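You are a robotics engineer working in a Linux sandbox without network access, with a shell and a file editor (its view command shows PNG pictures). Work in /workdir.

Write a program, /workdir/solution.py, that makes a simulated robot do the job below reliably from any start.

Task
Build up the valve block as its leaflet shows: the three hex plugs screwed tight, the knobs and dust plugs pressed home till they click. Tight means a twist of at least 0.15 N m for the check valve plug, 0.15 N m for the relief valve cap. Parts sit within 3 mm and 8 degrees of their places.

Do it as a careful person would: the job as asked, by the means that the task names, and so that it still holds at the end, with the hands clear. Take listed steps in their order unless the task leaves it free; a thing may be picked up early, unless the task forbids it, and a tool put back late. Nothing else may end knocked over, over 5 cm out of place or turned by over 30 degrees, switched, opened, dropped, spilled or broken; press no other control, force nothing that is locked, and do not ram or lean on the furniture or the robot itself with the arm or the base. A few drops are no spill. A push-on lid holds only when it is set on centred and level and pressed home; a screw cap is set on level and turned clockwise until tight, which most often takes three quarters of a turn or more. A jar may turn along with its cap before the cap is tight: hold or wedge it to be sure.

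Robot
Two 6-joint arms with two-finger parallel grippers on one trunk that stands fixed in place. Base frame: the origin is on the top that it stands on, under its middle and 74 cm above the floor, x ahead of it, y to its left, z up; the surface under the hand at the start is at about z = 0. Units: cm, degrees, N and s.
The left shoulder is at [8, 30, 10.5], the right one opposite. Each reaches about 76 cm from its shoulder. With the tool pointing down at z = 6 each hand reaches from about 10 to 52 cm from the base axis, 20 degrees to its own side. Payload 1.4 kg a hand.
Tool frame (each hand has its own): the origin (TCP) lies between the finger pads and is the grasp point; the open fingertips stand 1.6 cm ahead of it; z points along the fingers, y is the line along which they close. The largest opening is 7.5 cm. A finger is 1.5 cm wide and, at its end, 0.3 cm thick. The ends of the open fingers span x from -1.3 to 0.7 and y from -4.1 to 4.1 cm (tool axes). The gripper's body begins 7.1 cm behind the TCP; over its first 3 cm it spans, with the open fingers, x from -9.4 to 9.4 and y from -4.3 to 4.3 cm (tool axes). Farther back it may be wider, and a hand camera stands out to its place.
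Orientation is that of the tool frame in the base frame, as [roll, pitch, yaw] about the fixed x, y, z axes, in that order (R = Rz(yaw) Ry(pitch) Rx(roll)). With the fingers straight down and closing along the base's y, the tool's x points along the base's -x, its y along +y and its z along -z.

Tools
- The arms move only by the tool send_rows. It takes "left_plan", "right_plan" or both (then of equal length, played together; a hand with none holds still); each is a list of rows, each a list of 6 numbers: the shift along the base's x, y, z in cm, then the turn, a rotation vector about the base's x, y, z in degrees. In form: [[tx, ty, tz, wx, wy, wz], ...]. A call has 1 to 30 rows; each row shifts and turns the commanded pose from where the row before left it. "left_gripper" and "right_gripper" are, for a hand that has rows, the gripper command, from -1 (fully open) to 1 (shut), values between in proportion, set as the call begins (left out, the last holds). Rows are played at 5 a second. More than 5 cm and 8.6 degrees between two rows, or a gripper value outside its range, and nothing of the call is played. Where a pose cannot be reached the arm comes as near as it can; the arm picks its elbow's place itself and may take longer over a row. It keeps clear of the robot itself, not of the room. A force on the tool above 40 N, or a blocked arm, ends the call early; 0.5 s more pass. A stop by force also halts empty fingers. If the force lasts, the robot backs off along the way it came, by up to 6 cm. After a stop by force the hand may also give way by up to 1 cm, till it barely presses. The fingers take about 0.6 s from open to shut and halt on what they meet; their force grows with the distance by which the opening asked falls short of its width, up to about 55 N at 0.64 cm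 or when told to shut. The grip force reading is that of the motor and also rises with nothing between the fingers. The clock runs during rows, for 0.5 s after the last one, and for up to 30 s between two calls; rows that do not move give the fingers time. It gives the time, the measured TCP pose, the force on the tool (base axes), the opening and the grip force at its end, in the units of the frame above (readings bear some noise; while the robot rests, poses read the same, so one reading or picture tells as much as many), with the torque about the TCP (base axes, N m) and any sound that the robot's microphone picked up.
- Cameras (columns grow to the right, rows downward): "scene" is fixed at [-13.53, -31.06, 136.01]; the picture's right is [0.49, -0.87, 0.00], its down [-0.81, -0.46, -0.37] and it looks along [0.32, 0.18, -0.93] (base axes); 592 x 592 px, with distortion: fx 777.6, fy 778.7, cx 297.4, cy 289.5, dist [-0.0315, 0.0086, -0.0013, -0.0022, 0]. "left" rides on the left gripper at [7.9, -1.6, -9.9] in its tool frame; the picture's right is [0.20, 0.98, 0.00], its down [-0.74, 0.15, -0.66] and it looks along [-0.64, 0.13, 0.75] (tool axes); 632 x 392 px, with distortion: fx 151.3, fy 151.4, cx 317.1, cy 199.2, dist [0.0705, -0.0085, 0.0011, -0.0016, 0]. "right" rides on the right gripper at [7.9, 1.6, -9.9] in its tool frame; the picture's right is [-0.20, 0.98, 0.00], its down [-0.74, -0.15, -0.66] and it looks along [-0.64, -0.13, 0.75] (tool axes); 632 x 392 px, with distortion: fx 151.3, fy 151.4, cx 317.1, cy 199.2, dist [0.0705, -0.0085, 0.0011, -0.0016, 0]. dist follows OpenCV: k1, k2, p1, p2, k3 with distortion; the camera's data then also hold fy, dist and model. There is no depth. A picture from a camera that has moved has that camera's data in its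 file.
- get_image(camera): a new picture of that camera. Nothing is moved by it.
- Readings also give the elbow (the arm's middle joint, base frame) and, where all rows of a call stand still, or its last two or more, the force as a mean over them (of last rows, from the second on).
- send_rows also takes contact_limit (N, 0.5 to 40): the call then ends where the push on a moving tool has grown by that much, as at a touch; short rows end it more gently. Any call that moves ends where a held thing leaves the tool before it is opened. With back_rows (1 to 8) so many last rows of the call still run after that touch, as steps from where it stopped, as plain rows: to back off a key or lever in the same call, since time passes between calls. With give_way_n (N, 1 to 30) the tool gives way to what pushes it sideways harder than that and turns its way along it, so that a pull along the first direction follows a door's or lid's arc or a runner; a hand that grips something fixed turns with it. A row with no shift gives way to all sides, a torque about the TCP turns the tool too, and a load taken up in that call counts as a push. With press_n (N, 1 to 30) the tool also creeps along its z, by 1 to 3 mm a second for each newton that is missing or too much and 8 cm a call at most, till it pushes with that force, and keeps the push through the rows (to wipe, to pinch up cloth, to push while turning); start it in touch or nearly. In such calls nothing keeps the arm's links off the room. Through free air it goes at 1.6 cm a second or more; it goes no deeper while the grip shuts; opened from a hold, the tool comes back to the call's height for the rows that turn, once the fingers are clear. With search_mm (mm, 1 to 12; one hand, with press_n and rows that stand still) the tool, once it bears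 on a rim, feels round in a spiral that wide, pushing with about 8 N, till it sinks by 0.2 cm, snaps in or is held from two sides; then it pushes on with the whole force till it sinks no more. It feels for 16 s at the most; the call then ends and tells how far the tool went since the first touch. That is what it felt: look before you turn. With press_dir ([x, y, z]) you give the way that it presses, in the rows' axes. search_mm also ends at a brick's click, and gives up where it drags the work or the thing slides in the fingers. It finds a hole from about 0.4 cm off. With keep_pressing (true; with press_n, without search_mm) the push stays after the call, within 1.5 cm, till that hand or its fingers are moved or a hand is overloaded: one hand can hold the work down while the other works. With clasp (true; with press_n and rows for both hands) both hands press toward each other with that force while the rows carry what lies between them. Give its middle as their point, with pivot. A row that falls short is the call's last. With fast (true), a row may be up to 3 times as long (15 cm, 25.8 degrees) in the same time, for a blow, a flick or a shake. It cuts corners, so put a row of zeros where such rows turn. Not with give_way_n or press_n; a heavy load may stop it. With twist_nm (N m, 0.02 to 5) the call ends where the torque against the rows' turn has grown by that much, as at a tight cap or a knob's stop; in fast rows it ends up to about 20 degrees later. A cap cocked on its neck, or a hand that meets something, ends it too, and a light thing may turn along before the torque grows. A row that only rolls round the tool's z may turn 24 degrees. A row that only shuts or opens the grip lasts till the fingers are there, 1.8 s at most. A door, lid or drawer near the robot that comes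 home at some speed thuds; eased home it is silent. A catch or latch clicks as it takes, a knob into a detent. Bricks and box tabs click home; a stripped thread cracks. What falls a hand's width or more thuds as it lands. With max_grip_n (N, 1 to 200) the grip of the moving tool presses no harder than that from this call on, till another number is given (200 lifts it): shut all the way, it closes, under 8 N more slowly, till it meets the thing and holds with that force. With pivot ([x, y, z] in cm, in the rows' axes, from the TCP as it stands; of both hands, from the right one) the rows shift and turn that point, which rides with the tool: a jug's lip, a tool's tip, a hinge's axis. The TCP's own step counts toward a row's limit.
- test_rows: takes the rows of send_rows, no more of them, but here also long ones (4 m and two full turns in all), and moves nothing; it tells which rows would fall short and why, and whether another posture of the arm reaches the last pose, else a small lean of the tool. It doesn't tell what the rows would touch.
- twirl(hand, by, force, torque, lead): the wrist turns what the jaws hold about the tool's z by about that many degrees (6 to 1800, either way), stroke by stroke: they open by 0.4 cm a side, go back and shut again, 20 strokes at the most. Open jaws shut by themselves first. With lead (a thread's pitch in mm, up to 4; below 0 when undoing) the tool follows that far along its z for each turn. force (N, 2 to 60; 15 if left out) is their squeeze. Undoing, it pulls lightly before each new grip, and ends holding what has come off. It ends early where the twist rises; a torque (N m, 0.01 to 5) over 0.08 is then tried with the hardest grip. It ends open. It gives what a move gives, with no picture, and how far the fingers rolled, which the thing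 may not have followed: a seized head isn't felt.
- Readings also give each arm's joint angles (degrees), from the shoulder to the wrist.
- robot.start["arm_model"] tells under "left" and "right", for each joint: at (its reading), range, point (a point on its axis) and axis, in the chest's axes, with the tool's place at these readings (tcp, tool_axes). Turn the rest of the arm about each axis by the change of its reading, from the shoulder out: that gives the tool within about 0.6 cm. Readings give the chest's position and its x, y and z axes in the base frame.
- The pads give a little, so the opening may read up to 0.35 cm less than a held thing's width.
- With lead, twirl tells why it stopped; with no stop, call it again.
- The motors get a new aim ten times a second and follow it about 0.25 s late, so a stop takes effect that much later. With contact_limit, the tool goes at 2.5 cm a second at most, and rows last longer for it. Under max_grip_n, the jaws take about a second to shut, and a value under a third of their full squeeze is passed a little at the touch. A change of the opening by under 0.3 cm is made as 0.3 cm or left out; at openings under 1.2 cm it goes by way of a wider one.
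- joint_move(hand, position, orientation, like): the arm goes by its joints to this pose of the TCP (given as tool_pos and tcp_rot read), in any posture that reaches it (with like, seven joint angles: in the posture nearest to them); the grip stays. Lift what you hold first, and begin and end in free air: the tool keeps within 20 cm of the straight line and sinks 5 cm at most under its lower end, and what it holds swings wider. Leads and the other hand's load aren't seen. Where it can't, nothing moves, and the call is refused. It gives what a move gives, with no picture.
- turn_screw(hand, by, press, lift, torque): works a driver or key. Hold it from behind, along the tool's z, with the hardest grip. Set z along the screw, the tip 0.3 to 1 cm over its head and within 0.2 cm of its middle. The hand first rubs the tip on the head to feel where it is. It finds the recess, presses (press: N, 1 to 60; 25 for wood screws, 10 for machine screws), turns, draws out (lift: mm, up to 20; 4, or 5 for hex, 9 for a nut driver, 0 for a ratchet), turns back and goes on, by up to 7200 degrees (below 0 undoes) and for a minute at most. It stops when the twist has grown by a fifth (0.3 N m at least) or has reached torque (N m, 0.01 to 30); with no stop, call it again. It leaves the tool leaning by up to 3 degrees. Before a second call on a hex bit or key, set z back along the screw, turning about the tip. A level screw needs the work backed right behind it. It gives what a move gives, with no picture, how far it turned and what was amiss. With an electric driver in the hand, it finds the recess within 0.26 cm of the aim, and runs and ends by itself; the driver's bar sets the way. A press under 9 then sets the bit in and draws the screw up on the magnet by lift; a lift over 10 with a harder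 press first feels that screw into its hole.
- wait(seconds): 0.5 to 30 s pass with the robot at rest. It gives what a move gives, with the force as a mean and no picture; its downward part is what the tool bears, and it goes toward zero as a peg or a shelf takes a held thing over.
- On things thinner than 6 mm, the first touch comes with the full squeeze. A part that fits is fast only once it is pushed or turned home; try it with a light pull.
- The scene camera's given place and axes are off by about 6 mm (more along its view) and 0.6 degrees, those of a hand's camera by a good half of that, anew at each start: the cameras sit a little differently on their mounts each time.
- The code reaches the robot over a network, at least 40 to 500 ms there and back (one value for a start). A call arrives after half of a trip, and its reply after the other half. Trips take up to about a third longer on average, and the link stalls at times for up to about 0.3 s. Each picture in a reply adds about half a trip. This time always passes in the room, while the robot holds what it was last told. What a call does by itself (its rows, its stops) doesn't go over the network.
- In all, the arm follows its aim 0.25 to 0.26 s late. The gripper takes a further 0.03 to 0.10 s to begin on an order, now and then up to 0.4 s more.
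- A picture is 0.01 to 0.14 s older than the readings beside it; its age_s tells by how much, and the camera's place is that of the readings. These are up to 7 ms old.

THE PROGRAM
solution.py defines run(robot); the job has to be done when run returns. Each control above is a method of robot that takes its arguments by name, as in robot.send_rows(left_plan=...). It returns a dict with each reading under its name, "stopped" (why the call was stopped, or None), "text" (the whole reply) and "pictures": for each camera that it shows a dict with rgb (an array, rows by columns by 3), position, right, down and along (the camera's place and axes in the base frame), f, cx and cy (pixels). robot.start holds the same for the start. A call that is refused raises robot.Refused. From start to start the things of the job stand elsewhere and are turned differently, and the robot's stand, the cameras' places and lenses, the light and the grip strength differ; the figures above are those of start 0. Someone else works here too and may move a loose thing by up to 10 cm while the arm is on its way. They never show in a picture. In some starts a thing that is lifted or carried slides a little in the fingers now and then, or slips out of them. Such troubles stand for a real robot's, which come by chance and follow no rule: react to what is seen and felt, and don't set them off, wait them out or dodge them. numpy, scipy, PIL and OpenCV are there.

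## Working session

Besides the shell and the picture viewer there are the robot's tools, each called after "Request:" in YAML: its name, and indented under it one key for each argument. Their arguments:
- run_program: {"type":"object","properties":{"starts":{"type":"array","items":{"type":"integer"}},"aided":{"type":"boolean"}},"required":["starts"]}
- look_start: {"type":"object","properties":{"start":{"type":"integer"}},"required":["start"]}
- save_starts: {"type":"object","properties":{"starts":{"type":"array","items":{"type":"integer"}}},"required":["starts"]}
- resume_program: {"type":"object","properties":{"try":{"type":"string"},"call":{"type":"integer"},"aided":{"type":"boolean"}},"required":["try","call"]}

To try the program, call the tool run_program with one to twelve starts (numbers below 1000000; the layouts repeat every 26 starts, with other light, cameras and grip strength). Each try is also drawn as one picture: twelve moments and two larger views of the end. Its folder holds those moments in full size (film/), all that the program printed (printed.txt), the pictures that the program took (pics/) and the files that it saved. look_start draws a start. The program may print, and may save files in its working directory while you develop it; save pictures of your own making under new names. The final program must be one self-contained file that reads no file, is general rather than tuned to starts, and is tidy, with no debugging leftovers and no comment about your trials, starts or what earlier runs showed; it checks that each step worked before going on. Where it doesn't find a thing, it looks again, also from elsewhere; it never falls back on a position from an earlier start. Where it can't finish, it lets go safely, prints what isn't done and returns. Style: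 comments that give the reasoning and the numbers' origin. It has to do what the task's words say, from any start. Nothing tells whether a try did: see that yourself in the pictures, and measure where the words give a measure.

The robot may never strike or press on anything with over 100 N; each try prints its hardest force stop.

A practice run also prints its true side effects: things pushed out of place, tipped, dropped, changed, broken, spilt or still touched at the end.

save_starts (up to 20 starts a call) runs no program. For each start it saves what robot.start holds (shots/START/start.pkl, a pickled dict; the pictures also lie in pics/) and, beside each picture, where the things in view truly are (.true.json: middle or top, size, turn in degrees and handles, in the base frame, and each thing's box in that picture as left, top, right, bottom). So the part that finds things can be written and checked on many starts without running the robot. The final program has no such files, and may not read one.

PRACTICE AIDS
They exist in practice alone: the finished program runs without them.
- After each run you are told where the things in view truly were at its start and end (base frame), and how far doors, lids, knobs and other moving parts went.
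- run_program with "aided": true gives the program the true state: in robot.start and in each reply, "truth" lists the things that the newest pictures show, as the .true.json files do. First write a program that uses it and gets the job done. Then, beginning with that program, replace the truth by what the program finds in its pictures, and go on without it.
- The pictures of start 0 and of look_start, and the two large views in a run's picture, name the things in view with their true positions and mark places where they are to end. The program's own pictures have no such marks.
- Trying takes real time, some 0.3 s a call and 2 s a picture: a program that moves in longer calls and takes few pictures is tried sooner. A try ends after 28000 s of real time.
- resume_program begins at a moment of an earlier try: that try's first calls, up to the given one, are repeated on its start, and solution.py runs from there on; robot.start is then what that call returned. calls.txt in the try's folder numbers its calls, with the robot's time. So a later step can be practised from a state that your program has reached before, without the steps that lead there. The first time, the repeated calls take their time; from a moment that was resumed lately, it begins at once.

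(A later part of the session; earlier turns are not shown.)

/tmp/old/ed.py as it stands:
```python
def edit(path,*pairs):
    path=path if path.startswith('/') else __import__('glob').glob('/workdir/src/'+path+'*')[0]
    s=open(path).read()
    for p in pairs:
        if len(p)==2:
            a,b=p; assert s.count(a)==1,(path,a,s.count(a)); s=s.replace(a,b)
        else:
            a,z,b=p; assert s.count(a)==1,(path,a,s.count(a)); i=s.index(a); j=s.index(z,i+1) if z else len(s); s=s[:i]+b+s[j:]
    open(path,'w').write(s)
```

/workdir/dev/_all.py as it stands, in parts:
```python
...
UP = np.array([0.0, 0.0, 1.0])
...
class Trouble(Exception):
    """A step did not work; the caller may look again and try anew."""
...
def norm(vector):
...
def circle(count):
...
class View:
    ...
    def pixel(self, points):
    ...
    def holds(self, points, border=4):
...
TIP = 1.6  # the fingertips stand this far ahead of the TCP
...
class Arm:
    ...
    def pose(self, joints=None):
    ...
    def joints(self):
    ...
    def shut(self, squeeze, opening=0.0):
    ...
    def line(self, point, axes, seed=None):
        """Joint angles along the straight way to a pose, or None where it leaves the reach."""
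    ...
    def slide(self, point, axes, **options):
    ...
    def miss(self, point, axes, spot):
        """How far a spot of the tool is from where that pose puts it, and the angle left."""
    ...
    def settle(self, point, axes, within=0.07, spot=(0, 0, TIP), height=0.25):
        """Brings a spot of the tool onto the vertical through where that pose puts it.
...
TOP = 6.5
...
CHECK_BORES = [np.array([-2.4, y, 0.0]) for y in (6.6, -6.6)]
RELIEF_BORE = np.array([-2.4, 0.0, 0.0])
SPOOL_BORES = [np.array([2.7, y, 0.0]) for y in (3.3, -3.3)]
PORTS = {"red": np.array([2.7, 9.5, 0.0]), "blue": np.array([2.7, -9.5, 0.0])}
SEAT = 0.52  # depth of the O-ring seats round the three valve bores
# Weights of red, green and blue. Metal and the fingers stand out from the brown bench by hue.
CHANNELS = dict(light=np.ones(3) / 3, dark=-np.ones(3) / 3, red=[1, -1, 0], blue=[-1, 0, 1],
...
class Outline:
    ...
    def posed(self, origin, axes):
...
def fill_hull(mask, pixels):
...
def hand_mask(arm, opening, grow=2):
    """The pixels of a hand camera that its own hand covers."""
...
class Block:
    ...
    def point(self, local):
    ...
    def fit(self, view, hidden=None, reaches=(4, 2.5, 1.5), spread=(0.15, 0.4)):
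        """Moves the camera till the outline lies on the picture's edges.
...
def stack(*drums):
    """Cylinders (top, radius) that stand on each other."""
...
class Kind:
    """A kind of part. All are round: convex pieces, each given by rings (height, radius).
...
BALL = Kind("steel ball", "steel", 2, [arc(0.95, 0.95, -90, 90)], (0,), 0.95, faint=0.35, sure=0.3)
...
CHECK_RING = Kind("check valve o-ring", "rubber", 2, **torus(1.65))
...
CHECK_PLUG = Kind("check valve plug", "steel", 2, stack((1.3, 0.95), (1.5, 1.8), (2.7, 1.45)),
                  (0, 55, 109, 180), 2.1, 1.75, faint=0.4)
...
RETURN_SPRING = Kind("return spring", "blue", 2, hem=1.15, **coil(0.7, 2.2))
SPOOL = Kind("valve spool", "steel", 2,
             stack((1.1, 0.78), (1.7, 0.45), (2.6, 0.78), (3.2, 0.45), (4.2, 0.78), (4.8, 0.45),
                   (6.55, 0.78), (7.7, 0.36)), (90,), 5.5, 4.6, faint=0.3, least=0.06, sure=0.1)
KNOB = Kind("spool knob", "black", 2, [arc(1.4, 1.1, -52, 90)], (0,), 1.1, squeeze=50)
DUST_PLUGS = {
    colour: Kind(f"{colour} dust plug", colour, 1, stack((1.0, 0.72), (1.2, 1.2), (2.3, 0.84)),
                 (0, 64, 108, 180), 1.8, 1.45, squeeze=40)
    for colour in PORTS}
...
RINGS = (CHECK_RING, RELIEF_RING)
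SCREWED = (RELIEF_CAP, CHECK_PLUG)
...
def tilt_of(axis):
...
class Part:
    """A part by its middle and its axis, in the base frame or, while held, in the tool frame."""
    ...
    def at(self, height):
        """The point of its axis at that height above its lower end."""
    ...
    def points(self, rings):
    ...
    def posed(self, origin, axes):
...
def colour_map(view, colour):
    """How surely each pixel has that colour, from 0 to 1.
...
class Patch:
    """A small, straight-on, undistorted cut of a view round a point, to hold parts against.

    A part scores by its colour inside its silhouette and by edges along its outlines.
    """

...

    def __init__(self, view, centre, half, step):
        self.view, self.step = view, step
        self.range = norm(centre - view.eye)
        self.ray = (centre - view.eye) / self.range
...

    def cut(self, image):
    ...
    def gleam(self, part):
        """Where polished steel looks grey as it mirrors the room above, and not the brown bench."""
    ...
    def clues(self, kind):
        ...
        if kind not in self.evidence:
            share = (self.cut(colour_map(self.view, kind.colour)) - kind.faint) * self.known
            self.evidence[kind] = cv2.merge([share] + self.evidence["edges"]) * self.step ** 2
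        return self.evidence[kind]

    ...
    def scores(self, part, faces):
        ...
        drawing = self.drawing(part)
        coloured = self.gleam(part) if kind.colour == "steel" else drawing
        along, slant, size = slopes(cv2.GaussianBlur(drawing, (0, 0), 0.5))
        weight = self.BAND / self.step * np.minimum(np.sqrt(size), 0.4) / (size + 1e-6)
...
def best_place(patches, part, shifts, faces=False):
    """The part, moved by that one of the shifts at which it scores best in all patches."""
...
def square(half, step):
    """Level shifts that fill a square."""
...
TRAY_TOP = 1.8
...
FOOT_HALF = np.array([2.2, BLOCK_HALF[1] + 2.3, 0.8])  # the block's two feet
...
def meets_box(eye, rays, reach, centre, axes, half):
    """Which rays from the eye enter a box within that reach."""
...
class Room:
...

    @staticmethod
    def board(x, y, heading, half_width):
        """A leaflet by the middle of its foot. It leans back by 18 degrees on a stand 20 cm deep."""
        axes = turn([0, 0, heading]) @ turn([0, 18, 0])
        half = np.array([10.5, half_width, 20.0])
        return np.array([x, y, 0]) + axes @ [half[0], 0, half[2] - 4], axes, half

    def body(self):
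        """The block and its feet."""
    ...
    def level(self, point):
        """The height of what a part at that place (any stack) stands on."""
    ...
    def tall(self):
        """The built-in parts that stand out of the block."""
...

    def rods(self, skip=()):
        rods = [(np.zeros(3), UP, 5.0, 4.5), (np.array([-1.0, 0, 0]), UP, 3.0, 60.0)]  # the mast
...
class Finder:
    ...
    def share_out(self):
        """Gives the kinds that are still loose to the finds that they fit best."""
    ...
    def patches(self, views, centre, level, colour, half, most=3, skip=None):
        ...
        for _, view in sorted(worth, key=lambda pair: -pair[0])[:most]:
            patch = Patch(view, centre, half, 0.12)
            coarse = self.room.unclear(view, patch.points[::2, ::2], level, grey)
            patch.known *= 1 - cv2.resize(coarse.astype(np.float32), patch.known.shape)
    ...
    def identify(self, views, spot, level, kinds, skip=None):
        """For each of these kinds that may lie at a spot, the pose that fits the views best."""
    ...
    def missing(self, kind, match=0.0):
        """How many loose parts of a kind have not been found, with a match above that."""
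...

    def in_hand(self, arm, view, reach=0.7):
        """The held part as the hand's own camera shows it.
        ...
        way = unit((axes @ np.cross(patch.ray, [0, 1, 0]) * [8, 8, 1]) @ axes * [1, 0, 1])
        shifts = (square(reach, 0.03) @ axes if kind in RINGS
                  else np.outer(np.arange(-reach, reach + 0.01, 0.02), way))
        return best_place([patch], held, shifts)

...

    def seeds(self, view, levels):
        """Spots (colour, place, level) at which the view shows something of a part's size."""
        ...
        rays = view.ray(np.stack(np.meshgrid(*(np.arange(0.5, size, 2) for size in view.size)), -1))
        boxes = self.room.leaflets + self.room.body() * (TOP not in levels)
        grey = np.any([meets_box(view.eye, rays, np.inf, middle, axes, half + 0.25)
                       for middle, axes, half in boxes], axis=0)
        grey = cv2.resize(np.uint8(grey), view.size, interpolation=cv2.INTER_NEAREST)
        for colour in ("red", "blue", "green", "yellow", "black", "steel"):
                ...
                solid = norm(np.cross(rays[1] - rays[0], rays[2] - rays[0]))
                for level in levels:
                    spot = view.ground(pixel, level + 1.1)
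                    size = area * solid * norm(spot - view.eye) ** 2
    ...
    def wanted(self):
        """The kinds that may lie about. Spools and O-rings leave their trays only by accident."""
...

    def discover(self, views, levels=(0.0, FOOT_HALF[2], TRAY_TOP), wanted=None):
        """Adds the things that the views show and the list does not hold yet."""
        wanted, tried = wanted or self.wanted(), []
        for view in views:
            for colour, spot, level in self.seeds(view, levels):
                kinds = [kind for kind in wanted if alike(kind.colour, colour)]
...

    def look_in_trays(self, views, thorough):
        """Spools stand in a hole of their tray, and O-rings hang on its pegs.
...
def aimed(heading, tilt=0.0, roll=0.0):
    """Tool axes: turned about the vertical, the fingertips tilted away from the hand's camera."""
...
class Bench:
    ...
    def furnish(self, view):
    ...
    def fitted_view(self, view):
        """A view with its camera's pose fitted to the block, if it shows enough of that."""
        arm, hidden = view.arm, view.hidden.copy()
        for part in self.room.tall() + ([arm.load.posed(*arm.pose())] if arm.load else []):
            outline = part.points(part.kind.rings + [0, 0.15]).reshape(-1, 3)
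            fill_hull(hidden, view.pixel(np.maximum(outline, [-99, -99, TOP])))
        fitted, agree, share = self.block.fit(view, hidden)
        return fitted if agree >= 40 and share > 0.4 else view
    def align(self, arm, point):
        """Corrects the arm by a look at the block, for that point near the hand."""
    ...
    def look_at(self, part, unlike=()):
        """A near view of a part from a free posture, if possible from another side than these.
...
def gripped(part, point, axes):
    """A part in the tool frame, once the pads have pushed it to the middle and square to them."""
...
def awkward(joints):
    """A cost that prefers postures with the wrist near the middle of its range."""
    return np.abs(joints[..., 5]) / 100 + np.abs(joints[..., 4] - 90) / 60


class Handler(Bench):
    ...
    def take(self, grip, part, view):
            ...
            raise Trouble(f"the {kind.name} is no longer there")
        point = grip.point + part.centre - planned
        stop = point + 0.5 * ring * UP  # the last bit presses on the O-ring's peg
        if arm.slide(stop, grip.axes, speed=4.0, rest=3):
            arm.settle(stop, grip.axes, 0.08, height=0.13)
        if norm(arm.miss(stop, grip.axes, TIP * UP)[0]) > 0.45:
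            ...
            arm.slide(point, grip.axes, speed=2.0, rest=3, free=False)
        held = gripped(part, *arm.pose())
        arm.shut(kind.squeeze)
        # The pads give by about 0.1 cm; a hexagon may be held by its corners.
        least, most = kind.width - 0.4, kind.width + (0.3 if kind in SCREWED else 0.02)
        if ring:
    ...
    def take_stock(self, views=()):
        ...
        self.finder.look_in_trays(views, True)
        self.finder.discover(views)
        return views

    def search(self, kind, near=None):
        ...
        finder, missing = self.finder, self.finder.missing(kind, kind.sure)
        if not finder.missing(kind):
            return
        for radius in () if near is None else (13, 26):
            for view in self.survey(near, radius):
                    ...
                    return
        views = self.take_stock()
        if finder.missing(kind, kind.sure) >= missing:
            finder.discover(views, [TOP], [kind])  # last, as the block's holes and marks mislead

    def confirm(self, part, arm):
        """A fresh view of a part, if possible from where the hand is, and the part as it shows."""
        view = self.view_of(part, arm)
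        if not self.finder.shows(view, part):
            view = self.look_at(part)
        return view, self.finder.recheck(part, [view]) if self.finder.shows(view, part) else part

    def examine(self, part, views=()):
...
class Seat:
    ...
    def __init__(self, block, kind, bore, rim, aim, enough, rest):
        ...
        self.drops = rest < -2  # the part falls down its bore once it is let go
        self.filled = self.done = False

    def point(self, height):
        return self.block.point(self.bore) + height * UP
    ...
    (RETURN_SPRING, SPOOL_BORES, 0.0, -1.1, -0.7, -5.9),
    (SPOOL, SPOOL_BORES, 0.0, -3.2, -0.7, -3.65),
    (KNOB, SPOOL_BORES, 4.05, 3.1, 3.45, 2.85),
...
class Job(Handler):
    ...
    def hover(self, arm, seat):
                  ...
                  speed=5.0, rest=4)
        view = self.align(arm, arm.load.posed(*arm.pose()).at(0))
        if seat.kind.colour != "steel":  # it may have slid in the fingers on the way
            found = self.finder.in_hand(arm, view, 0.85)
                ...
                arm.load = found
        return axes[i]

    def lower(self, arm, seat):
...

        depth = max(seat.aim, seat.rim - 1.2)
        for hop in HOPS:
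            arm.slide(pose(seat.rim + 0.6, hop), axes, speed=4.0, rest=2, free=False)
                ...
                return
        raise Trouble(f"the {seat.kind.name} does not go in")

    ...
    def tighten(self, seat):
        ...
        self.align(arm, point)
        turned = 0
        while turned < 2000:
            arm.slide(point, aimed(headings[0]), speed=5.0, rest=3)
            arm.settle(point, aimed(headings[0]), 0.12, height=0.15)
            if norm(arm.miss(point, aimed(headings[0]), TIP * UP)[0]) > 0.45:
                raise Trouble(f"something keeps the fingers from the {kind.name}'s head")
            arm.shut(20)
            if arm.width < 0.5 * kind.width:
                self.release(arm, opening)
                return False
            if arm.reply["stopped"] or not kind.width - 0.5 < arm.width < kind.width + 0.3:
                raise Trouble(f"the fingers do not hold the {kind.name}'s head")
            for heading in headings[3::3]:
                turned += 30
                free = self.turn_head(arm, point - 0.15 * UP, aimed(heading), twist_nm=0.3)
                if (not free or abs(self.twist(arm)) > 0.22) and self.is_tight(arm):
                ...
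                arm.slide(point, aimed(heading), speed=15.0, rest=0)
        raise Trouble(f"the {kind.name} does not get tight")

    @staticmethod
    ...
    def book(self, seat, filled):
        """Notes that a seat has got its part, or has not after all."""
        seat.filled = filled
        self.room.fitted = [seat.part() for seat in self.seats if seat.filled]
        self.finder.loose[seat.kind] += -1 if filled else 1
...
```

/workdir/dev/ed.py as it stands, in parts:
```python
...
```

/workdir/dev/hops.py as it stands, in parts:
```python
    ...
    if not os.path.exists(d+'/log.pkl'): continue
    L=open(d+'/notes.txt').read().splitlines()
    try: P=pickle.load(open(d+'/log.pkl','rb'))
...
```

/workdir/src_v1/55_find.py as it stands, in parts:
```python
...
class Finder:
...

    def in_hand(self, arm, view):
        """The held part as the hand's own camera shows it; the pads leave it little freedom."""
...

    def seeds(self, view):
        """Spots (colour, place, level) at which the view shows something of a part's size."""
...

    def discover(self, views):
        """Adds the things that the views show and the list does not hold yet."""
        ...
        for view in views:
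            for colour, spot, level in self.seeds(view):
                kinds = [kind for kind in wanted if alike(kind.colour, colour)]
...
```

View /workdir/v/a.png

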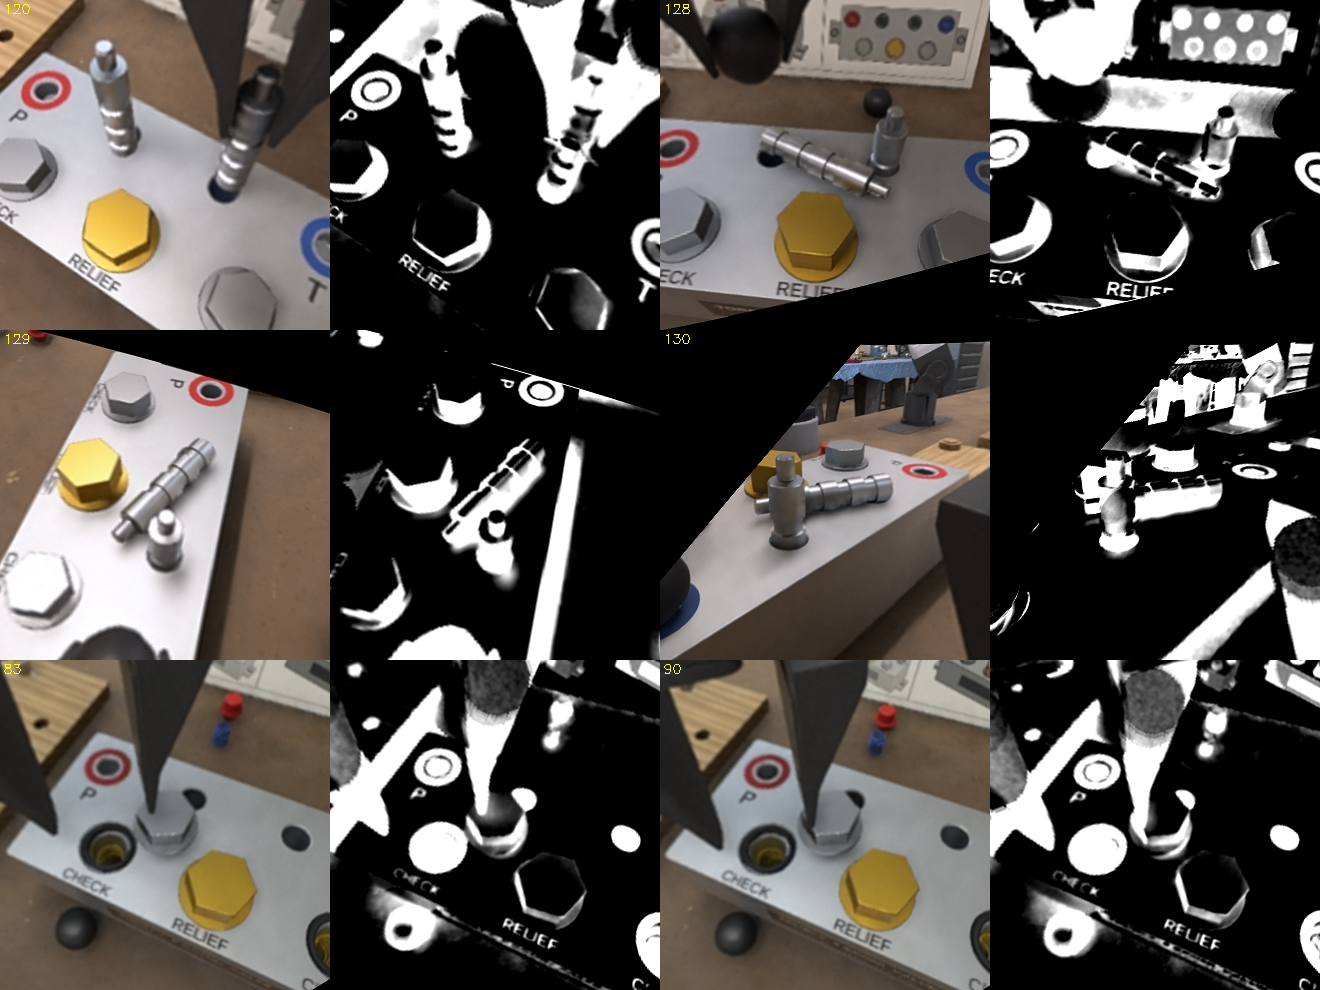

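```bash
cd /workdir
cd dev && python - <<'E'
from ed import edit
edit('70',
("""    \"\"\"A cost that prefers postures with the wrist near the middle of its range.\"\"\"
    return np.abs(joints[..., 5]) / 100 + np.abs(joints[..., 4] - 90) / 60
""","""    \"\"\"A cost that prefers the wrist near the middle of its range, and the elbow well bent.

    A stretched arm is hard to bring to a height: each degree of play moves it by nearly 1 cm.
    \"\"\"
    return (np.abs(joints[..., 5]) / 100 + np.abs(joints[..., 4] - 90) / 60
            + np.maximum(60 - joints[..., 2], 0) / 10)
"""),
("""        point = grip.point + part.centre - planned
        stop =""","""        point = grip.point + part.centre - planned
        if arm.line(point + 2.3 * UP, grip.axes) is None:
            raise Trouble(f"the {kind.name} could not be lifted from there")
        stop ="""),
("""        held = gripped(part, *arm.pose())
        arm.shut(kind.squeeze)
""","""        arm.shut(kind.squeeze)
        held = gripped(part, *arm.pose())
"""),
("""        views = self.take_stock()
        if finder.missing(kind, kind.sure) >= missing:
            finder.discover(views, [TOP], [kind])  # last, as the block's holes and marks mislead
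""","""        self.take_stock()
        if finder.missing(kind, kind.sure) >= missing and not on_block:
            self.search_block(kind)

    def search_block(self, kind):
        \"\"\"Looks at each half of the block's top from two sides; tells if that kind is on it.\"\"\"
        views = []
        for y in (-6, -6, 6, 6):
            views.append(self.look_at(Part(kind, self.block.point([0, y, 1])), views))
        return self.finder.look_on_block([self.fitted_view(view) for view in views], kind)
"""),
("""        if not finder.missing(kind):
            return
        for radius""","""        on_block = near is not None and self.room.level(near) == TOP
        if not finder.missing(kind) or on_block and self.search_block(kind):
            return
        for radius"""),
("""        self.finder.discover(views)
        return views
""","""        self.finder.discover(views)
"""))
edit('80',
("""        view = self.align(arm, arm.load.posed(*arm.pose()).at(0))
        if seat.kind.colour != "steel":""","        return axes[i]","""        self.align(arm, arm.load.posed(*arm.pose()).at(0))
"""),
("""        depth = max(seat.aim, seat.rim - 1.2)
""","        raise Trouble(f\"the {seat.kind.name} does not go in\")","""        # A long way in is made in stages, each of which presses a missed rim with some 12 N.
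        depths = np.linspace(seat.rim, seat.aim, 2 + int((seat.rim - seat.aim) / 1.5))[1:]
        slack = seat.enough - seat.aim
        for hop in HOPS:
            arm.slide(pose(seat.rim + 0.6, hop), axes, speed=4.0, rest=2, free=False)
            arm.slide(pose(seat.rim + 0.25, hop), axes, speed=3.0, rest=3)
            arm.settle(pose(seat.rim + 0.25, hop), axes, 0.05, end, 0.2)
            for depth in depths:
                arm.slide(pose(depth, hop), axes, speed=2.5, rest=3, free=False)
                lag = self.height(arm) - depth
                if lag > 0.25 and arm.force[2] < 3.5:  # the joints stick; nothing is in the way
                    arm.slide(pose(depth - lag + 0.1, hop), axes, speed=2.5, rest=3, free=False)
                # What is to drop down its bore must hang free, or it has only slid in the fingers.
                if self.height(arm) > depth + slack or seat.drops and arm.force[2] > 4.5:
                    break
            else:
                return
            if seat.kind in SCREWED:  # its thread starts 0.7 cm below where it meets the O-ring
                slack = max(slack, self.height(arm) - 0.45 - seat.aim)
"""),
("(SPOOL, SPOOL_BORES, 0.0, -3.2, -0.7, -3.65)","(SPOOL, SPOOL_BORES, 0.0, -3.2, -2.3, -3.65)"),
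("        self.filled = self.done = False\n","        self.filled = self.done = False\n        self.turned = 0  # degrees by which its plug has been screwed in\n"),
("""        turned = 0
        while turned < 2000:""","""        while seat.turned < 1800:  # the threads are three turns long"""),
("""            if norm(arm.miss(point, aimed(headings[0]), TIP * UP)[0]) > 0.45:
                raise Trouble(f"something keeps""","            for heading in headings[3::3]:","""            there = norm(arm.miss(point, aimed(headings[0]), TIP * UP)[0]) < 0.45
            if there:
                arm.shut(20)
            if not (there and kind.width - 0.5 < arm.width < kind.width + 0.3):
                if seat.turned > 360:  # by then it is in its thread, and cannot have got away
                    raise Trouble(f"the fingers do not get hold of the {kind.name}'s head")
                break
"""),
("                turned += 30\n","                seat.turned += 30\n"),
("""        raise Trouble(f"the {kind.name} does not get tight")
""","""        self.release(arm, opening)
        return False
"""),
("        seat.filled = filled\n","        seat.filled, seat.turned = filled, 0\n"))
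edit('55',
("    def in_hand(self, arm, view, reach=0.7):","    def in_hand(self, arm, view):"),
("""        shifts = (square(reach, 0.03) @ axes if kind in RINGS
                  else np.outer(np.arange(-reach, reach + 0.01, 0.02), way))
""","""        shifts = (square(0.7, 0.03) @ axes if kind in RINGS
                  else np.outer(np.linspace(-0.7, 0.7, 71), way))
"""),
("            patch = Patch(view, centre, half, 0.12)\n","            patch = Patch(view, centre, half, 0.12, level > TOP - 0.5)\n"),
("    def seeds(self, view, levels):","    def seeds(self, view):"),
("""        boxes = self.room.leaflets + self.room.body() * (TOP not in levels)
        grey = np.any([meets_box(view.eye, rays, np.inf, middle, axes, half + 0.25)
                       for middle, axes, half in boxes], axis=0)
""","""        grey = np.any([meets_box(view.eye, rays, np.inf, middle, axes, half + 0.25)
                       for middle, axes, half in self.room.leaflets + self.room.body()], axis=0)
"""),
("                for level in levels:\n","                for level in (0.0, FOOT_HALF[2], TRAY_TOP):\n"),
("    def discover(self, views, levels=(0.0, FOOT_HALF[2], TRAY_TOP), wanted=None):","    def discover(self, views):"),
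("        wanted, tried = wanted or self.wanted(), []","        wanted, tried = self.wanted(), []"),
("in self.seeds(view, levels):","in self.seeds(view):"),
("    def look_in_trays(self","""    def look_on_block(self, views, kind):
        \"\"\"Tries a kind all over the block's top, with all that belongs there blanked out.\"\"\"
        block = self.room.block
        for view in views:
            for hole, radius in HOLES:
                fill_hull(view.hidden, view.pixel(block.point(hole) + radius * circle(16)))
            self.room.blank_out(view, view.hidden, self.room.tall())
        finds = [self.identify(views, block.point([x, y, 0]), TOP, [kind])
                 for x in np.linspace(-3.8, 3.8, 5) for y in np.linspace(-10.4, 10.4, 12)]
        finds = [find for find in finds if find and find[kind].match > max(kind.sure, 0.3)]
        if finds:
            self.finds.append(max(finds, key=lambda find: find[kind].gain))
            self.share_out()
        return bool(finds)

    def look_in_trays(self"""))
edit('30',("# Weights of red","""# All the openings, with the radii of their seats or coloured rims.
HOLES = list(zip([*CHECK_BORES, RELIEF_BORE, *SPOOL_BORES, *PORTS.values()],
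                 (1.75, 1.75, 1.95, 0.95, 0.95, 1.65, 1.65)))
# Weights of red"""))
edit('60',("""        for part in self.room.tall() + ([arm.load.posed(*arm.pose())] if arm.load else []):
""","        fitted, agree, share = self.block.fit(view, hidden)","""        self.room.blank_out(view, hidden, self.room.tall() + (
            [arm.load.posed(*arm.pose())] if arm.load else []))
"""))
edit('50',("    def rods(self, skip=()):","""    @staticmethod
    def blank_out(view, mask, parts):
        \"\"\"Marks the pixels that show these parts, as far as they stand out of the block.\"\"\"
        for part in parts:
            outline = part.points(part.kind.rings + [0, 0.15]).reshape(-1, 3)
            fill_hull(mask, view.pixel(np.maximum(outline, [-99, -99, TOP])))

    def rods(self, skip=()):"""))
edit('40',
("""    A part scores by its colour inside its silhouette and by edges along its outlines.
""","""    A part scores by its colour inside its silhouette and by edges along its outlines. Against
    the block, which is grey itself, steel has only its edges and black only its darkness.
"""),
("""    def __init__(self, view, centre, half, step):
        self.view, self.step = view, step
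""","""    def __init__(self, view, centre, half, step, on_block=False):
        self.view, self.step, self.on_block = view, step, on_block
"""),
("""            share = (self.cut(colour_map(self.view, kind.colour)) - kind.faint) * self.known
""","""            colour = "rubber" if self.on_block and kind is KNOB else kind.colour
            share = (self.cut(colour_map(self.view, colour)) - kind.faint) * self.known
"""),
("""        coloured = self.gleam(part) if kind.colour == "steel" else drawing
""","""        coloured = self.gleam(part) * (not self.on_block) if kind.colour == "steel" else drawing
"""))
E
export OMP_NUM_THREADS=1; cat > onblk.py <<'E'
from lib import *
import time
def test(rn,snap,pics,kinds):
    job,t=snapshot(f'{rn[0]:03d}_start{rn[1]}',snap); r=Run(rn); V=[]
    for n in pics:
        v=r.view(n,False); v.arm=next(a for a in job.arms if a.hand==v.arm.hand); v.arm.load=None
        job.furnish(v); v.bulk=((),()); V.append(job.fitted_view(v))
    f=job.finder; room=job.room; block=room.block
    return job,V
def scan(job,V,kinds):
    f=job.finder; room=job.room; block=room.block
    for view in V:
        for hole, radius in HOLES: fill_hull(view.hidden, view.pixel(block.point(hole) + radius * circle(16)))
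        room.blank_out(view, view.hidden, room.tall())
    for kind in kinds:
        t0=time.time()
        F=[f.identify(V, block.point([x, y, 0]), TOP, [kind]) for x in np.linspace(-3.8, 3.8, 5) for y in np.linspace(-10.4, 10.4, 12)]
        F=sorted([x[kind] for x in F if x],key=lambda p:-p.gain)
        print(kind.name,round(time.time()-t0,1),[(p.centre.round(1).tolist(),int(tilt_of(p.axis)),round(p.gain,1),round(p.match,2),len(p.views)) for p in F[:4]])
if __name__=='__main__':
    print(sorted(int(re.findall(r'\d+',os.path.basename(f))[0]) for f in glob.glob('/workdir/runs/038_start273/snap_*')))
E
python onblk.py; python - <<'E'
from lib import *
r=Run((38,273))
for n in range(120,175):
    v=r.view(n,False); p=np.array([27.8,-20.1,7.2])
    if v.holds(p,20) and norm(v.eye-p)<26: print(n,v.arm.hand,(v.eye-p).round(0),r.vd[n]['why'][-2:],r.vd[n]['load'] is not None)
E
```

```text
[57, 80, 113, 138, 187, 219, 250, 279, 312, 342, 448, 548, 658, 690, 718, 739, 754, 786, 818, 856, 909, 962, 1148, 1276, 1406, 1588, 1717, 1846, 2009]
120 right [-7. -4. 17.] ['hover', 'align'] True
128 right [-10.  -1.  13.] ['hover', 'align'] True
129 right [  3. -11.  17.] ['set_down', 'align'] True
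130 right [ 11. -11.   7.] ['confirm', 'view_of'] False
132 right [-2.  2.  5.] ['look_at', 'view_from'] False
133 left [ 5. 17.  5.] ['look_at', 'view_from'] False
134 right [ 11. -12.   7.] ['confirm', 'view_of'] False
135 right [ 11. -11.   6.] ['take', 'view_of'] False
136 right [ 12. -11.   7.] ['fetch', 'take'] True
137 right [-7.  1. 17.] ['hover', 'align'] True
138 right [-12.   6.   5.] ['set_down', 'align'] True
139 left [ 2.  8. 15.] ['view_of', 'align'] False
143 left [ 2.  8. 15.] ['view_of', 'align'] False
144 left [ 2.  8. 15.] ['view_of', 'align'] False
145 left [ 2.  8. 14.] ['fetch', 'take'] True
146 left [-7. 20.  4.] ['set_down', 'align'] True
147 right [ 2. 15. 15.] ['view_of', 'align'] False
149 left [ 4. 20.  7.] ['look_at', 'view_from'] False
151 left [-5. 21.  5.] ['view_of', 'align'] False
152 left [-7. 19.  5.] ['view_of', 'align'] False
153 left [-7. 20.  5.] ['fetch', 'take'] True
154 left [ 4. 11. 15.] ['set_down', 'align'] True
155 right [-5.  5. 14.] ['view_of', 'align'] False
156 left [ 3. 21.  6.] ['look_at', 'view_from'] False
159 right [-6.  4. 14.] ['view_of', 'align'] False
160 right [-5.  5. 13.] ['view_of', 'align'] False
161 right [-5.  5. 14.] ['fetch', 'take'] True
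162 right [ 8. -7.  7.] ['confirm', 'view_of'] False
163 left [14. 19.  8.] ['look_at', 'view_from'] False
165 right [-3. 12.  9.] ['look_at', 'view_from'] False
166 right [ 8. -8.  8.] ['confirm', 'view_of'] False
167 right [ 8. -8.  6.] ['take', 'view_of'] False
168 right [ 8. -7.  7.] ['fetch', 'take'] True
169 right [-7.  1. 17.] ['hover', 'align'] True
170 right [-11.   2.   5.] ['set_down', 'align'] True
```

```bash
cd /workdir/dev && export OMP_NUM_THREADS=1 && python - <<'E'
from onblk import *
for pics in ((129,139,155),(137,147,154)):
    job,V=test((38,273),1148,pics,None)
    job.room.fitted=[p for p in job.room.fitted if not (p.kind is SPOOL and p.centre[1]>-20)]
    job.room.parts=[p for p in job.room.parts if p.centre[2]<6]
    scan(job,V,[SPOOL,CHECK_PLUG,BALL,KNOB,CHECK_RING,DUST_PLUGS['red'],RETURN_SPRING])
print([t for t in Run((38,273)).vd[139]['truth'] if 'spool' in t['name']])
job,V=test((38,278),487,(83,),None); job.room.fitted=job.room.fitted[:-1]; scan(job,V,[CHECK_PLUG])
E
```

```text
valve spool 12.1 []
check valve plug 9.2 []
steel ball 1.1 [([29.1, -10.2, 7.4], 0, np.float64(0.4), np.float64(0.59), 1), ([29.2, -10.3, 7.4], 0, np.float64(0.3), np.float64(0.55), 1)]
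spool knob 1.1 [([28.6, -10.7, 7.8], 0, np.float64(0.8), np.float64(0.39), 1), ([28.5, -10.7, 7.8], 0, np.float64(0.7), np.float64(0.38), 1)]
check valve o-ring 1.2 [([29.0, -10.4, 6.8], 0, np.float64(0.8), np.float64(0.34), 1), ([28.9, -10.4, 6.8], 0, np.float64(0.8), np.float64(0.37), 1)]
red dust plug 7.4 []
return spring 3.5 [([28.9, -23.3, 7.6], 0, np.float64(0.0), np.float64(0.21), 3)]
valve spool 12.0 []
check valve plug 9.4 []
steel ball 1.1 [([29.5, -10.0, 7.4], 0, np.float64(0.4), np.float64(0.5), 1), ([29.3, -30.1, 7.4], 0, np.float64(0.4), np.float64(0.46), 1), ([29.4, -29.9, 7.4], 0, np.float64(0.3), np.float64(0.44), 1), ([28.6, -30.0, 7.4], 0, np.float64(0.2), np.float64(0.3), 1)]
spool knob 1.1 []
check valve o-ring 1.1 []
red dust plug 7.3 []
return spring 3.6 []
[{'name': 'valve spool', 'centre': [27.8, -20.1, 7.2], 'size': [1.6, 1.6, 7.7], 'yaw': 156.0, 'tilt': 90, 'foot_top_z': [6.1, 8.3]}, {'name': 'valve spool', 'centre': [28.7, -23.5, 6.7], 'size': [1.6, 1.6, 7.7], 'yaw': -27.0, 'tilt': 0, 'foot_top_z': [2.8, 10.5]}, {'name': 'spool knob', 'centre': [28.7, -29.8, 7.5], 'size': [2.8, 2.8, 2.5], 'yaw': -151.0, 'tilt': 62, 'foot_top_z': [5.2, 9.9]}, {'name': 'spool knob', 'centre': [28.7, -10.7, 7.6], 'size': [2.8, 2.8, 2.5], 'yaw': 18.0, 'tilt': 43, 'foot_top_z': [5.6, 9.6]}]
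check valve plug 4.8 [([25.7, 3.6, 7.9], 0, np.float64(1.0), np.float64(0.26), 1), ([25.3, 3.4, 7.9], 0, np.float64(0.9), np.float64(0.23), 1), ([30.5, 9.4, 8.1], 55, np.float64(0.3), np.float64(0.2), 1)]
```

```bash
cd /workdir/dev && export OMP_NUM_THREADS=1 && python - <<'E'
from onblk import *
job,V=test((38,273),1148,(129,139,155,130,128),None)
ims=[]
best=None
for sgn in (1,):
  for ang in range(0,360,4):
    ax=np.array([np.cos(np.radians(ang)),np.sin(np.radians(ang)),0])
    p=Part(SPOOL,[27.9,-20.1,7.28],ax)
    P=[Patch(v,p.centre,4.5,0.12,True) for v in V[:3]]
    q=best_place(P,p,square(1,0.1))
    if best is None or q.gain>best.gain: best=q
print(best.centre,best.axis,best.gain,best.match)
for v in V:
    P=Patch(v,best.centre,3.6,0.12,True); ims+=show(P,best,300)[:2]+show(P,best,300)[3:]
mont(ims,6,'../v/a.png',1)
E
```

```text
[ 27.9  -19.9    7.28] [-0.37 -0.93  0.  ] 0.17801749954620996 0.030496552405580347
```

View /workdir/v/a.png

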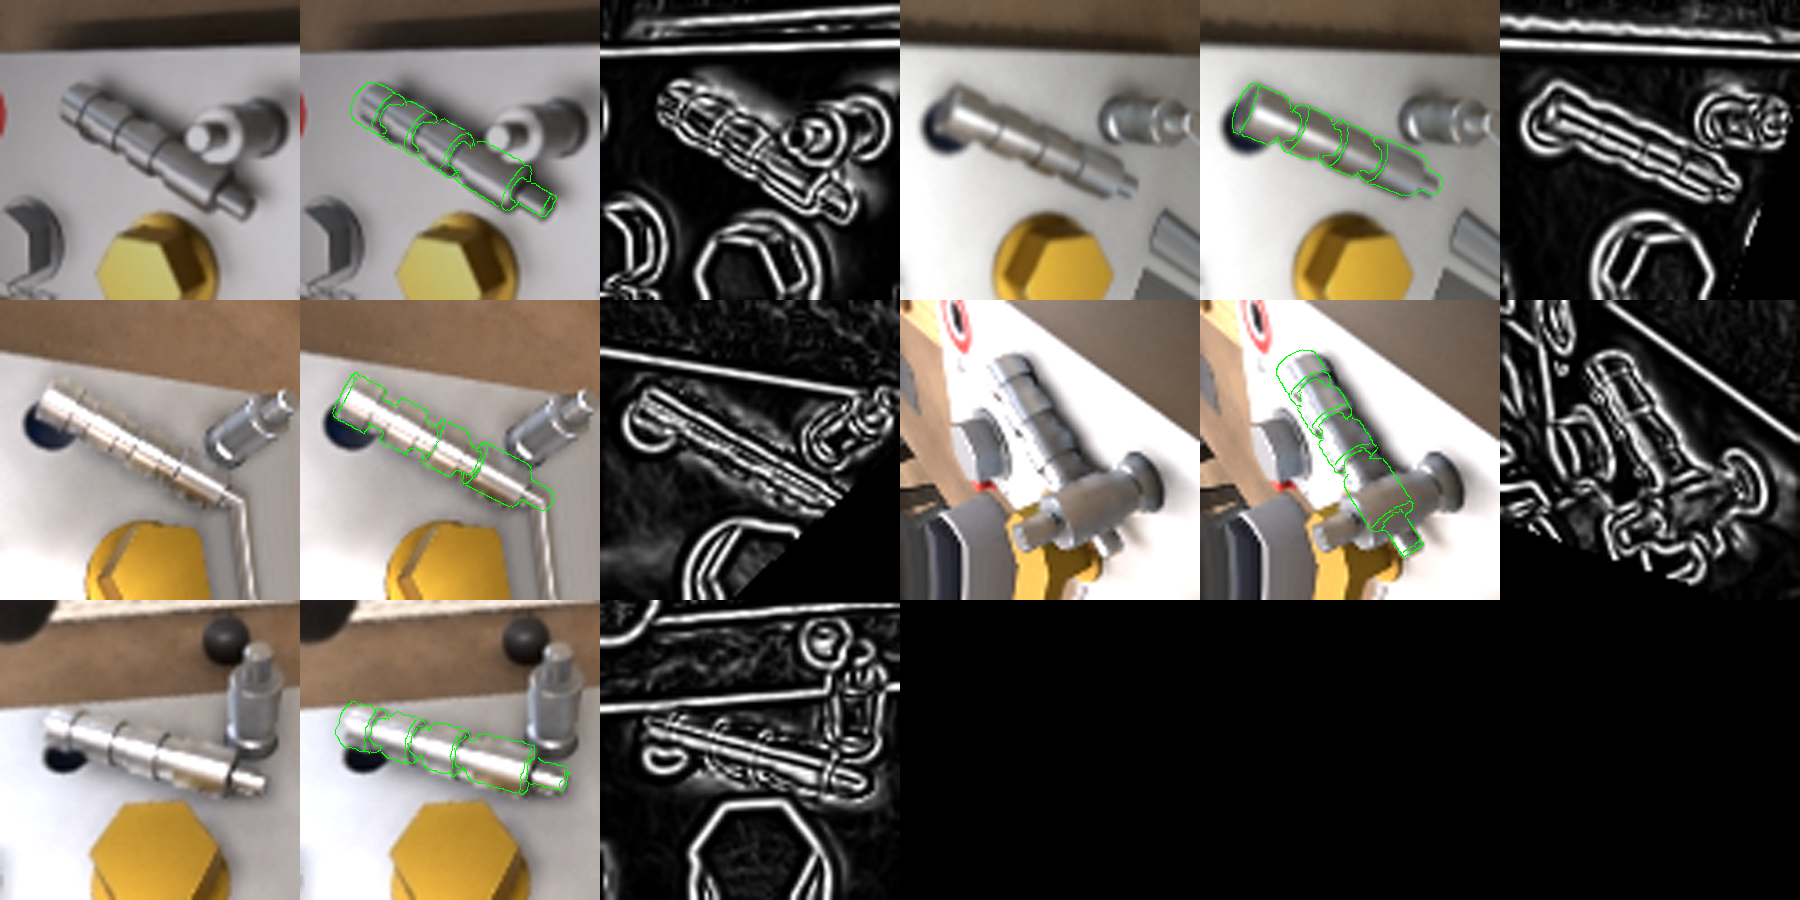

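```bash
cd /workdir/dev && export OMP_NUM_THREADS=1 && cat > spoolfit.py <<'E'
from onblk import *
job,V=test((38,273),1148,(129,139,155,128),None)
D=[]
for d in sorted(glob.glob('/workdir/runs/03[78]_start*')):
    r=Run(os.path.basename(d))
    for l in open(d+'/notes.txt'):
        m=re.match(r'\[\s*\d+ p(\d+).*look <valve spool \[(.*?)\].*shift \[(.*?)\] truth',l)
        if m:
            v=r.view(int(m[1]),False); c=np.array(m[2].split(),float)-np.array(m[3].split(),float)
            P=Patch(v,c,4.2,0.12); P.known*=1-P.cut(np.float32(hand_mask(v.arm,v.opening))); D.append((P,c))
print(len(D))
def K(*drums): return Kind('s','steel',2,stack(*drums),(90,),5.5,4.6,faint=0.3)
def g(r,e=(1.1,1.7,2.6,3.2,4.2,4.8)): return K(*zip(e,(0.78,r)*3),(6.55,0.78),(7.7,0.36))
M={'old':g(0.45),'0.6':g(0.6),'0.68':g(0.68),'plain':K((6.55,0.78),(7.7,0.36)),'plain.72':K((6.55,0.72),(7.7,0.36)),'3':K((4.8,0.72),(6.55,0.78),(7.7,0.36))}
PL=[Patch(v,np.array([27.9,-19.9,7.28]),4.5,0.12,True) for v in V]
if __name__=='__main__':
  for n,k in M.items():
    R=[best_place([P],Part(k,c),square(0.8,0.8/15)) for P,c in D]
    sh=np.array([norm(r.centre-c) for r,(P,c) in zip(R,D)]); m=np.array([r.match for r in R])
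    q=best_place(PL,Part(k,[27.9,-19.9,7.28],[-0.37,-0.93,0]),square(0.5,0.1))
    print(n,'match',np.percentile(m,[0,10,50]).round(2),'gain',np.mean([r.gain for r in R]).round(2),'shift',np.percentile(sh,[50,90,100]).round(2),'lying',round(q.gain,2),round(q.match,2))
E
python spoolfit.py
```

```text
37
old match [0.03 0.12 0.23] gain 1.64 shift [0.08 0.16 0.79] lying -0.05 -0.01
0.6 match [0.05 0.14 0.21] gain 1.49 shift [0.11 0.22 0.79] lying 0.15 0.03
0.68 match [0.04 0.14 0.21] gain 1.31 shift [0.12 0.22 0.79] lying 0.32 0.07
plain match [0.01 0.11 0.18] gain 1.0 shift [0.17 0.27 0.79] lying 0.55 0.12
plain.72 match [-0.01  0.1   0.18] gain 0.89 shift [0.16 0.27 0.76] lying 0.68 0.16
3 match [0.   0.11 0.18] gain 0.98 shift [0.17 0.27 0.79] lying 0.6 0.13
```

```bash
cd /workdir/dev && export OMP_NUM_THREADS=1 && LIM=60 python sum.py 38 303 | cut -c1-210; python calls.py 38 303 108 124; sed -n 130,215p ../src/50_room.py
```

```text
== 303 (L17) The valve block is built up. | calls 1167 pics 178 cpu 147
  [82 p32] [rel poppet +0.0] hover w 2.18 truth-belief(tool) [0.56 0.07 0.03] tilt 0
  [94 p33] [rel poppet +0.0] BAD fit [ truth [-0.35 0.01 0. ] tilt 0
  [119 p37] [steel ball +6.6] BAD fit [ truth [-0.36 0.11 0. ] tilt 6
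  [119 p37] [steel ball -6.6] SEARCH steel ball None
  [120 p37] [steel ball -6.6] STOP right stopped in row 8 (right hand): the force on the tool passed its limit at 46 N (
  [178 p60] [steel ball -6.6] hover w 1.73 truth-belief(tool) [-0.87 -0.34 -0.67] tilt 63
  [186 p60] [steel ball -6.6] BAD fit [ truth [-0.43 -0.09 0. ] tilt 42
  [241 p70] [ck spring +6.6] BAD fit [ truth [-0.46 0.01 0. ] tilt 6
  [288 p79] [rel o-ring +0.0] hover w 0.48 truth-belief(tool) [ 0.16 0.54 -0.33] tilt 4
  [302 p81] [rel o-ring +0.0] BAD fit [ truth [-0.45 -0.09 -0.06] tilt 5
  [337 p87] [ck o-ring +6.6] BAD fit [ truth [-0.36 0.01 -0.06] tilt 1
  [531 p104] [ck plug +6.6] STOP left stopped in row 7 (left hand): the held thing left the tool; the commanded pose i
  [531 p104] [ck plug +6.6] !! take Dropped the check valve plug has left the fingers
  [535 p105] [ck plug +6.6] recheck <check valve plug [28.09 33.09 3.15] t0 g7.1 m0.70> | truth-belief [-1.79 -2.59 0.35] tilt 109 DOUBT
  [539 p107] [ck plug +6.6] recheck gone truth-belief [-1.79 -2.59 0.35] tilt 109
  [551 p109] [ck plug +6.6] STOP left stopped in row 7 (left hand): the held thing left the tool; the commanded pose i
  [551 p109] [ck plug +6.6] !! take Dropped the check valve plug has left the fingers
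  [580 p113] [ck plug +6.6] set_down
  [583 p114] [ck plug +6.6] recheck <check valve plug [15. 8.58 1.55] t55 g5.2 m0.54> | truth-belief [-0.2 -0.58 -0.05] tilt 54
  [603 p116] [ck plug +6.6] set_down
  [723 p122] [ck plug +6.6] BAD tight truth [-0.36 0.01 0.05] tilt 0
  [723 p122] [ck plug +6.6] BAD fit [ truth [-0.36 0.01 0.05] tilt 0
  [864 p133] [return spring +3.3] BAD fit [ truth [-0.35 0.03 0. ] tilt 0
  [929 p141] [spool +3.3] BAD fit [ truth [-0.35 0.03 0. ] tilt 0
  [956 p144] [spool -3.3] BAD fit [ truth [-0.34 0.03 0. ] tilt 0
  [998 p152] [spool knob +3.3] BAD fit [ truth [-0.35 0.03 0.1 ] tilt 0
  [1020 p156] [spool knob -3.3] !! plan_grip Trouble there is no way to take the spool knob
  [1032 p156] [spool knob -3.3] !! plan_grip Trouble there is no way to take the spool knob
  [1115 p171] [red dust plug +9.5] BAD fit [ truth [-0.37 0.03 0.05] tilt 0
  [1157 p178] [blue dust plug -9.5] hops -0.12 -0.05 -0.8
108 get_image
109 r 5 sum [-0.1 -0.6 -3.3 -2.5  0.7 -0.7] {} pos [32.76 -2.76  2.67] rot [175.   5. 176.] F [-0. -0.  1.] w 3.17  
110 r 7 sum [0. 0. 0. 0. 0. 0.] {'gripper': 1.0, 'max_grip_n': 30} pos [32.75 -2.78  2.64] rot [175.   5. 176.] F [-1. -1.  4.] w 1.73  
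111 r 7 sum [ 0.2  0.6  4.4  2.6 -1.1  0.7] {} pos [32.71 -2.72  4.7 ] rot [175.   4. 177.] F [ 0. -1. -2.] w 1.73  
112 r 15 sum [-11.1  11.2   4.9 -12.6  -2.1  70.2] {} pos [22.09  8.6  11.32] rot [ 179.    7. -113.] F [-2. -5. -1.] w 1.73  
113 r 5 sum [ 0.6 -0.3 -1.6 -1.  -1.  -1.2] {} pos [22.27  8.56 10.12] rot [ 180.    6. -113.] F [0. 0. 1.] w 1.73  
114 get_image
115 r 3 sum [-0.6  0.3  0.9  2.1 -0.  -0.1] {} pos [22.13  8.68  9.72] rot [ 180.    6. -113.] F [2. 3. 1.] w 1.73  
116 r 4 sum [ 0.1 -0.  -0.3  0.3  0.6 -0.4] {} pos [22.2   8.71  9.5 ] rot [ 180.    7. -113.] F [1. 2. 2.] w 1.73  
117 r 5 sum [-0.   0.  -0.6  0.1  0.1 -0. ] {} pos [22.18  8.68  8.66] rot [ 179.    6. -114.] F [2. 3. 1.] w 1.73  
118 r 4 sum [0. 0. 0. 0. 0. 0.] {'gripper': 0.35} pos [22.2   8.67  8.66] rot [ 179.    6. -114.] F [1. 3. 1.] w 2.34  
119 r 6 sum [ 0.2 -0.1  1.7 -1.8  0.   0.5] {'max_grip_n': 200} pos [22.13  8.56  8.81] rot [ 179.    4. -114.] F [ -3.  -6. -11.] w 2.34  
120 r 18 sum [  7.9 -37.3   3.3  -2.7   1.2  17.6] {'gripper': -1.0} pos [23.93  3.83 11.22] rot [ 157.   19. -102.] F [-0. -4. -0.] w 7.49 stopped in row 8 (ri 
121 r 8 sum [  7.4  -8.    1.  -22.3 -17.7 -10.4] {} pos [28.94 -2.23 11.93] rot [ 177.    3. -108.] F [-3. -3. -1.] w 7.49  
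122 r 13 sum [ -0.6 -24.8   2.   -0.2  -0.5  12.9] {'gripper': -1.0} pos [ 28.52 -26.74  13.77] rot [177.   2. -96.] F [3. 2. 1.] w 7.49  
123 get_image
124 r 10 sum [ -4.2  18.2   1.   11.4 -16.1   6.2] {'gripper': -1.0} pos [24.35 -8.72 14.66] rot [-168.   13.  -88.] F [2. 1. 2.] w 7.49  
            outline = part.points(part.kind.rings + [0, 0.15]).reshape(-1, 3)
            fill_hull(mask, view.pixel(np.maximum(outline, [-99, -99, TOP])))

    def rods(self, skip=()):
        rods = [(np.zeros(3), UP, 5.0, 4.5), (np.array([-1.0, 0, 0]), UP, 3.0, 60.0)]  # the mast
        rods += [(arm.base, UP, 5.0, 13.5) for arm in self.arms] + self.bolts()
        rods += [peg for peg in self.pegs  # an O-ring may have fallen back onto its peg
                 if not any(part.perched and norm(part.centre - peg[0]) < 1.5 for part in skip)]
        for part in self.parts + self.fitted:
            if part not in skip:
                rods += part.rods()
        return rods

    def clearance(self, arm, joints, opening, load=None, skip=(), now=False):
        """The least gap between the arm at these joint angles (any stack) and anything else.

        The leaflet, the wall and the robot itself are known less well and count as nearer,
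        except at their foot, where the fingertips have to get at what has rolled against them.
        The other arm counts as folded away, unless the question is about now.
        """
        centres, radii = arm.balls(joints, opening, load)
        gap, doubt = centres[..., 2], ramp(centres[..., 2], 1, 7) - 0.3
        for box in self.boxes():
            gap = np.minimum(gap, box_distance(centres, *box) - doubt * (box[2][2] > 15))
        low, high = centres.reshape(-1, 3).min(0) - 12, centres.reshape(-1, 3).max(0) + 12
        for rod in self.rods(skip):
            if (low[:2] < rod[0][:2]).all() and (rod[0][:2] < high[:2]).all():
                gap = np.minimum(gap, rod_distance(centres, *rod))
        gap = (gap - radii).min(-1)
        gap = np.minimum(gap, arm.own_gap(joints) + 0.4)
        points = arm.chain(joints)[2]
        # With the wrist over the arm's own foot, the least error swings the whole arm about.
        gap = np.minimum(gap, norm((points[..., 4, :] - arm.base)[..., :2]) - 8)
        for snag in arm.snags:
            gap = np.minimum(gap, length(joints, snag) / 2 - 1.5)
        for other in self.arms:
            if other is not arm:
                for centre, radius in zip(*other.bulk(None if now else other.home)):
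                    gap = np.minimum(gap, (norm(centres - centre) - radii - radius - 1.5).min(-1))
        return gap

    def route(self, arm, goal, opening, margin=1.5):
        """Joint angles to pass on the way to a goal.

        The shortest way through a net of random postures; a link is checked only once a
        shortest way uses it.
        """
        start = arm.joints

        def gaps(joints):
            return self.clearance(arm, joints, opening, arm.load, now=True)

        ends = gaps(np.array([start, goal]))

        def passable(first, second):
            count = int(length(first, second) / 1.2) + 2
            joints = first + np.linspace(0, 1, count)[:, None] * (second - first)
            # Near either end the arm may be as close to things as it is there.
            needed = np.minimum.reduce([np.full(count, margin)] + [
                gap - 0.15 + 0.12 * length(joints, end) for gap, end in zip(ends, (start, goal))])
            return (gaps(joints) >= needed).all()

        if passable(start, goal):
            return goal[None]
        for scatter in (0.6, 1.2, 2.0):
            vias = start + self.random.uniform(-0.4, 1.4, (300, 1)).clip(0, 1) * (goal - start)
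            vias = vias + self.random.normal(size=(300, 6)) * scatter * [8, 14, 14, 12, 8, 12]
            vias = np.clip(vias, *(arm.limits.T + arm.offsets + [[3], [-3]]))
            nodes = np.vstack([start, goal, vias[gaps(vias) > margin + 0.3][:70]])
            cost = length(nodes[:, None], nodes) + 4
            checked = np.zeros(cost.shape, bool)
            for _ in range(120):
                before = dijkstra(cost, indices=1, return_predecessors=True)[1]
                if before[0] < 0:
                    break
                way = [0]
                while way[-1] != 1:
                    way.append(before[way[-1]])
                for i, j in zip(way, way[1:]):
                    if not checked[i, j] and not passable(nodes[i], nodes[j]):
                        cost[i, j] = cost[j, i] = 0
                        break
                    checked[i, j] = checked[j, i] = True
                else:
                    return nodes[way[1:]]
        raise Trouble("there is no clear way")
```

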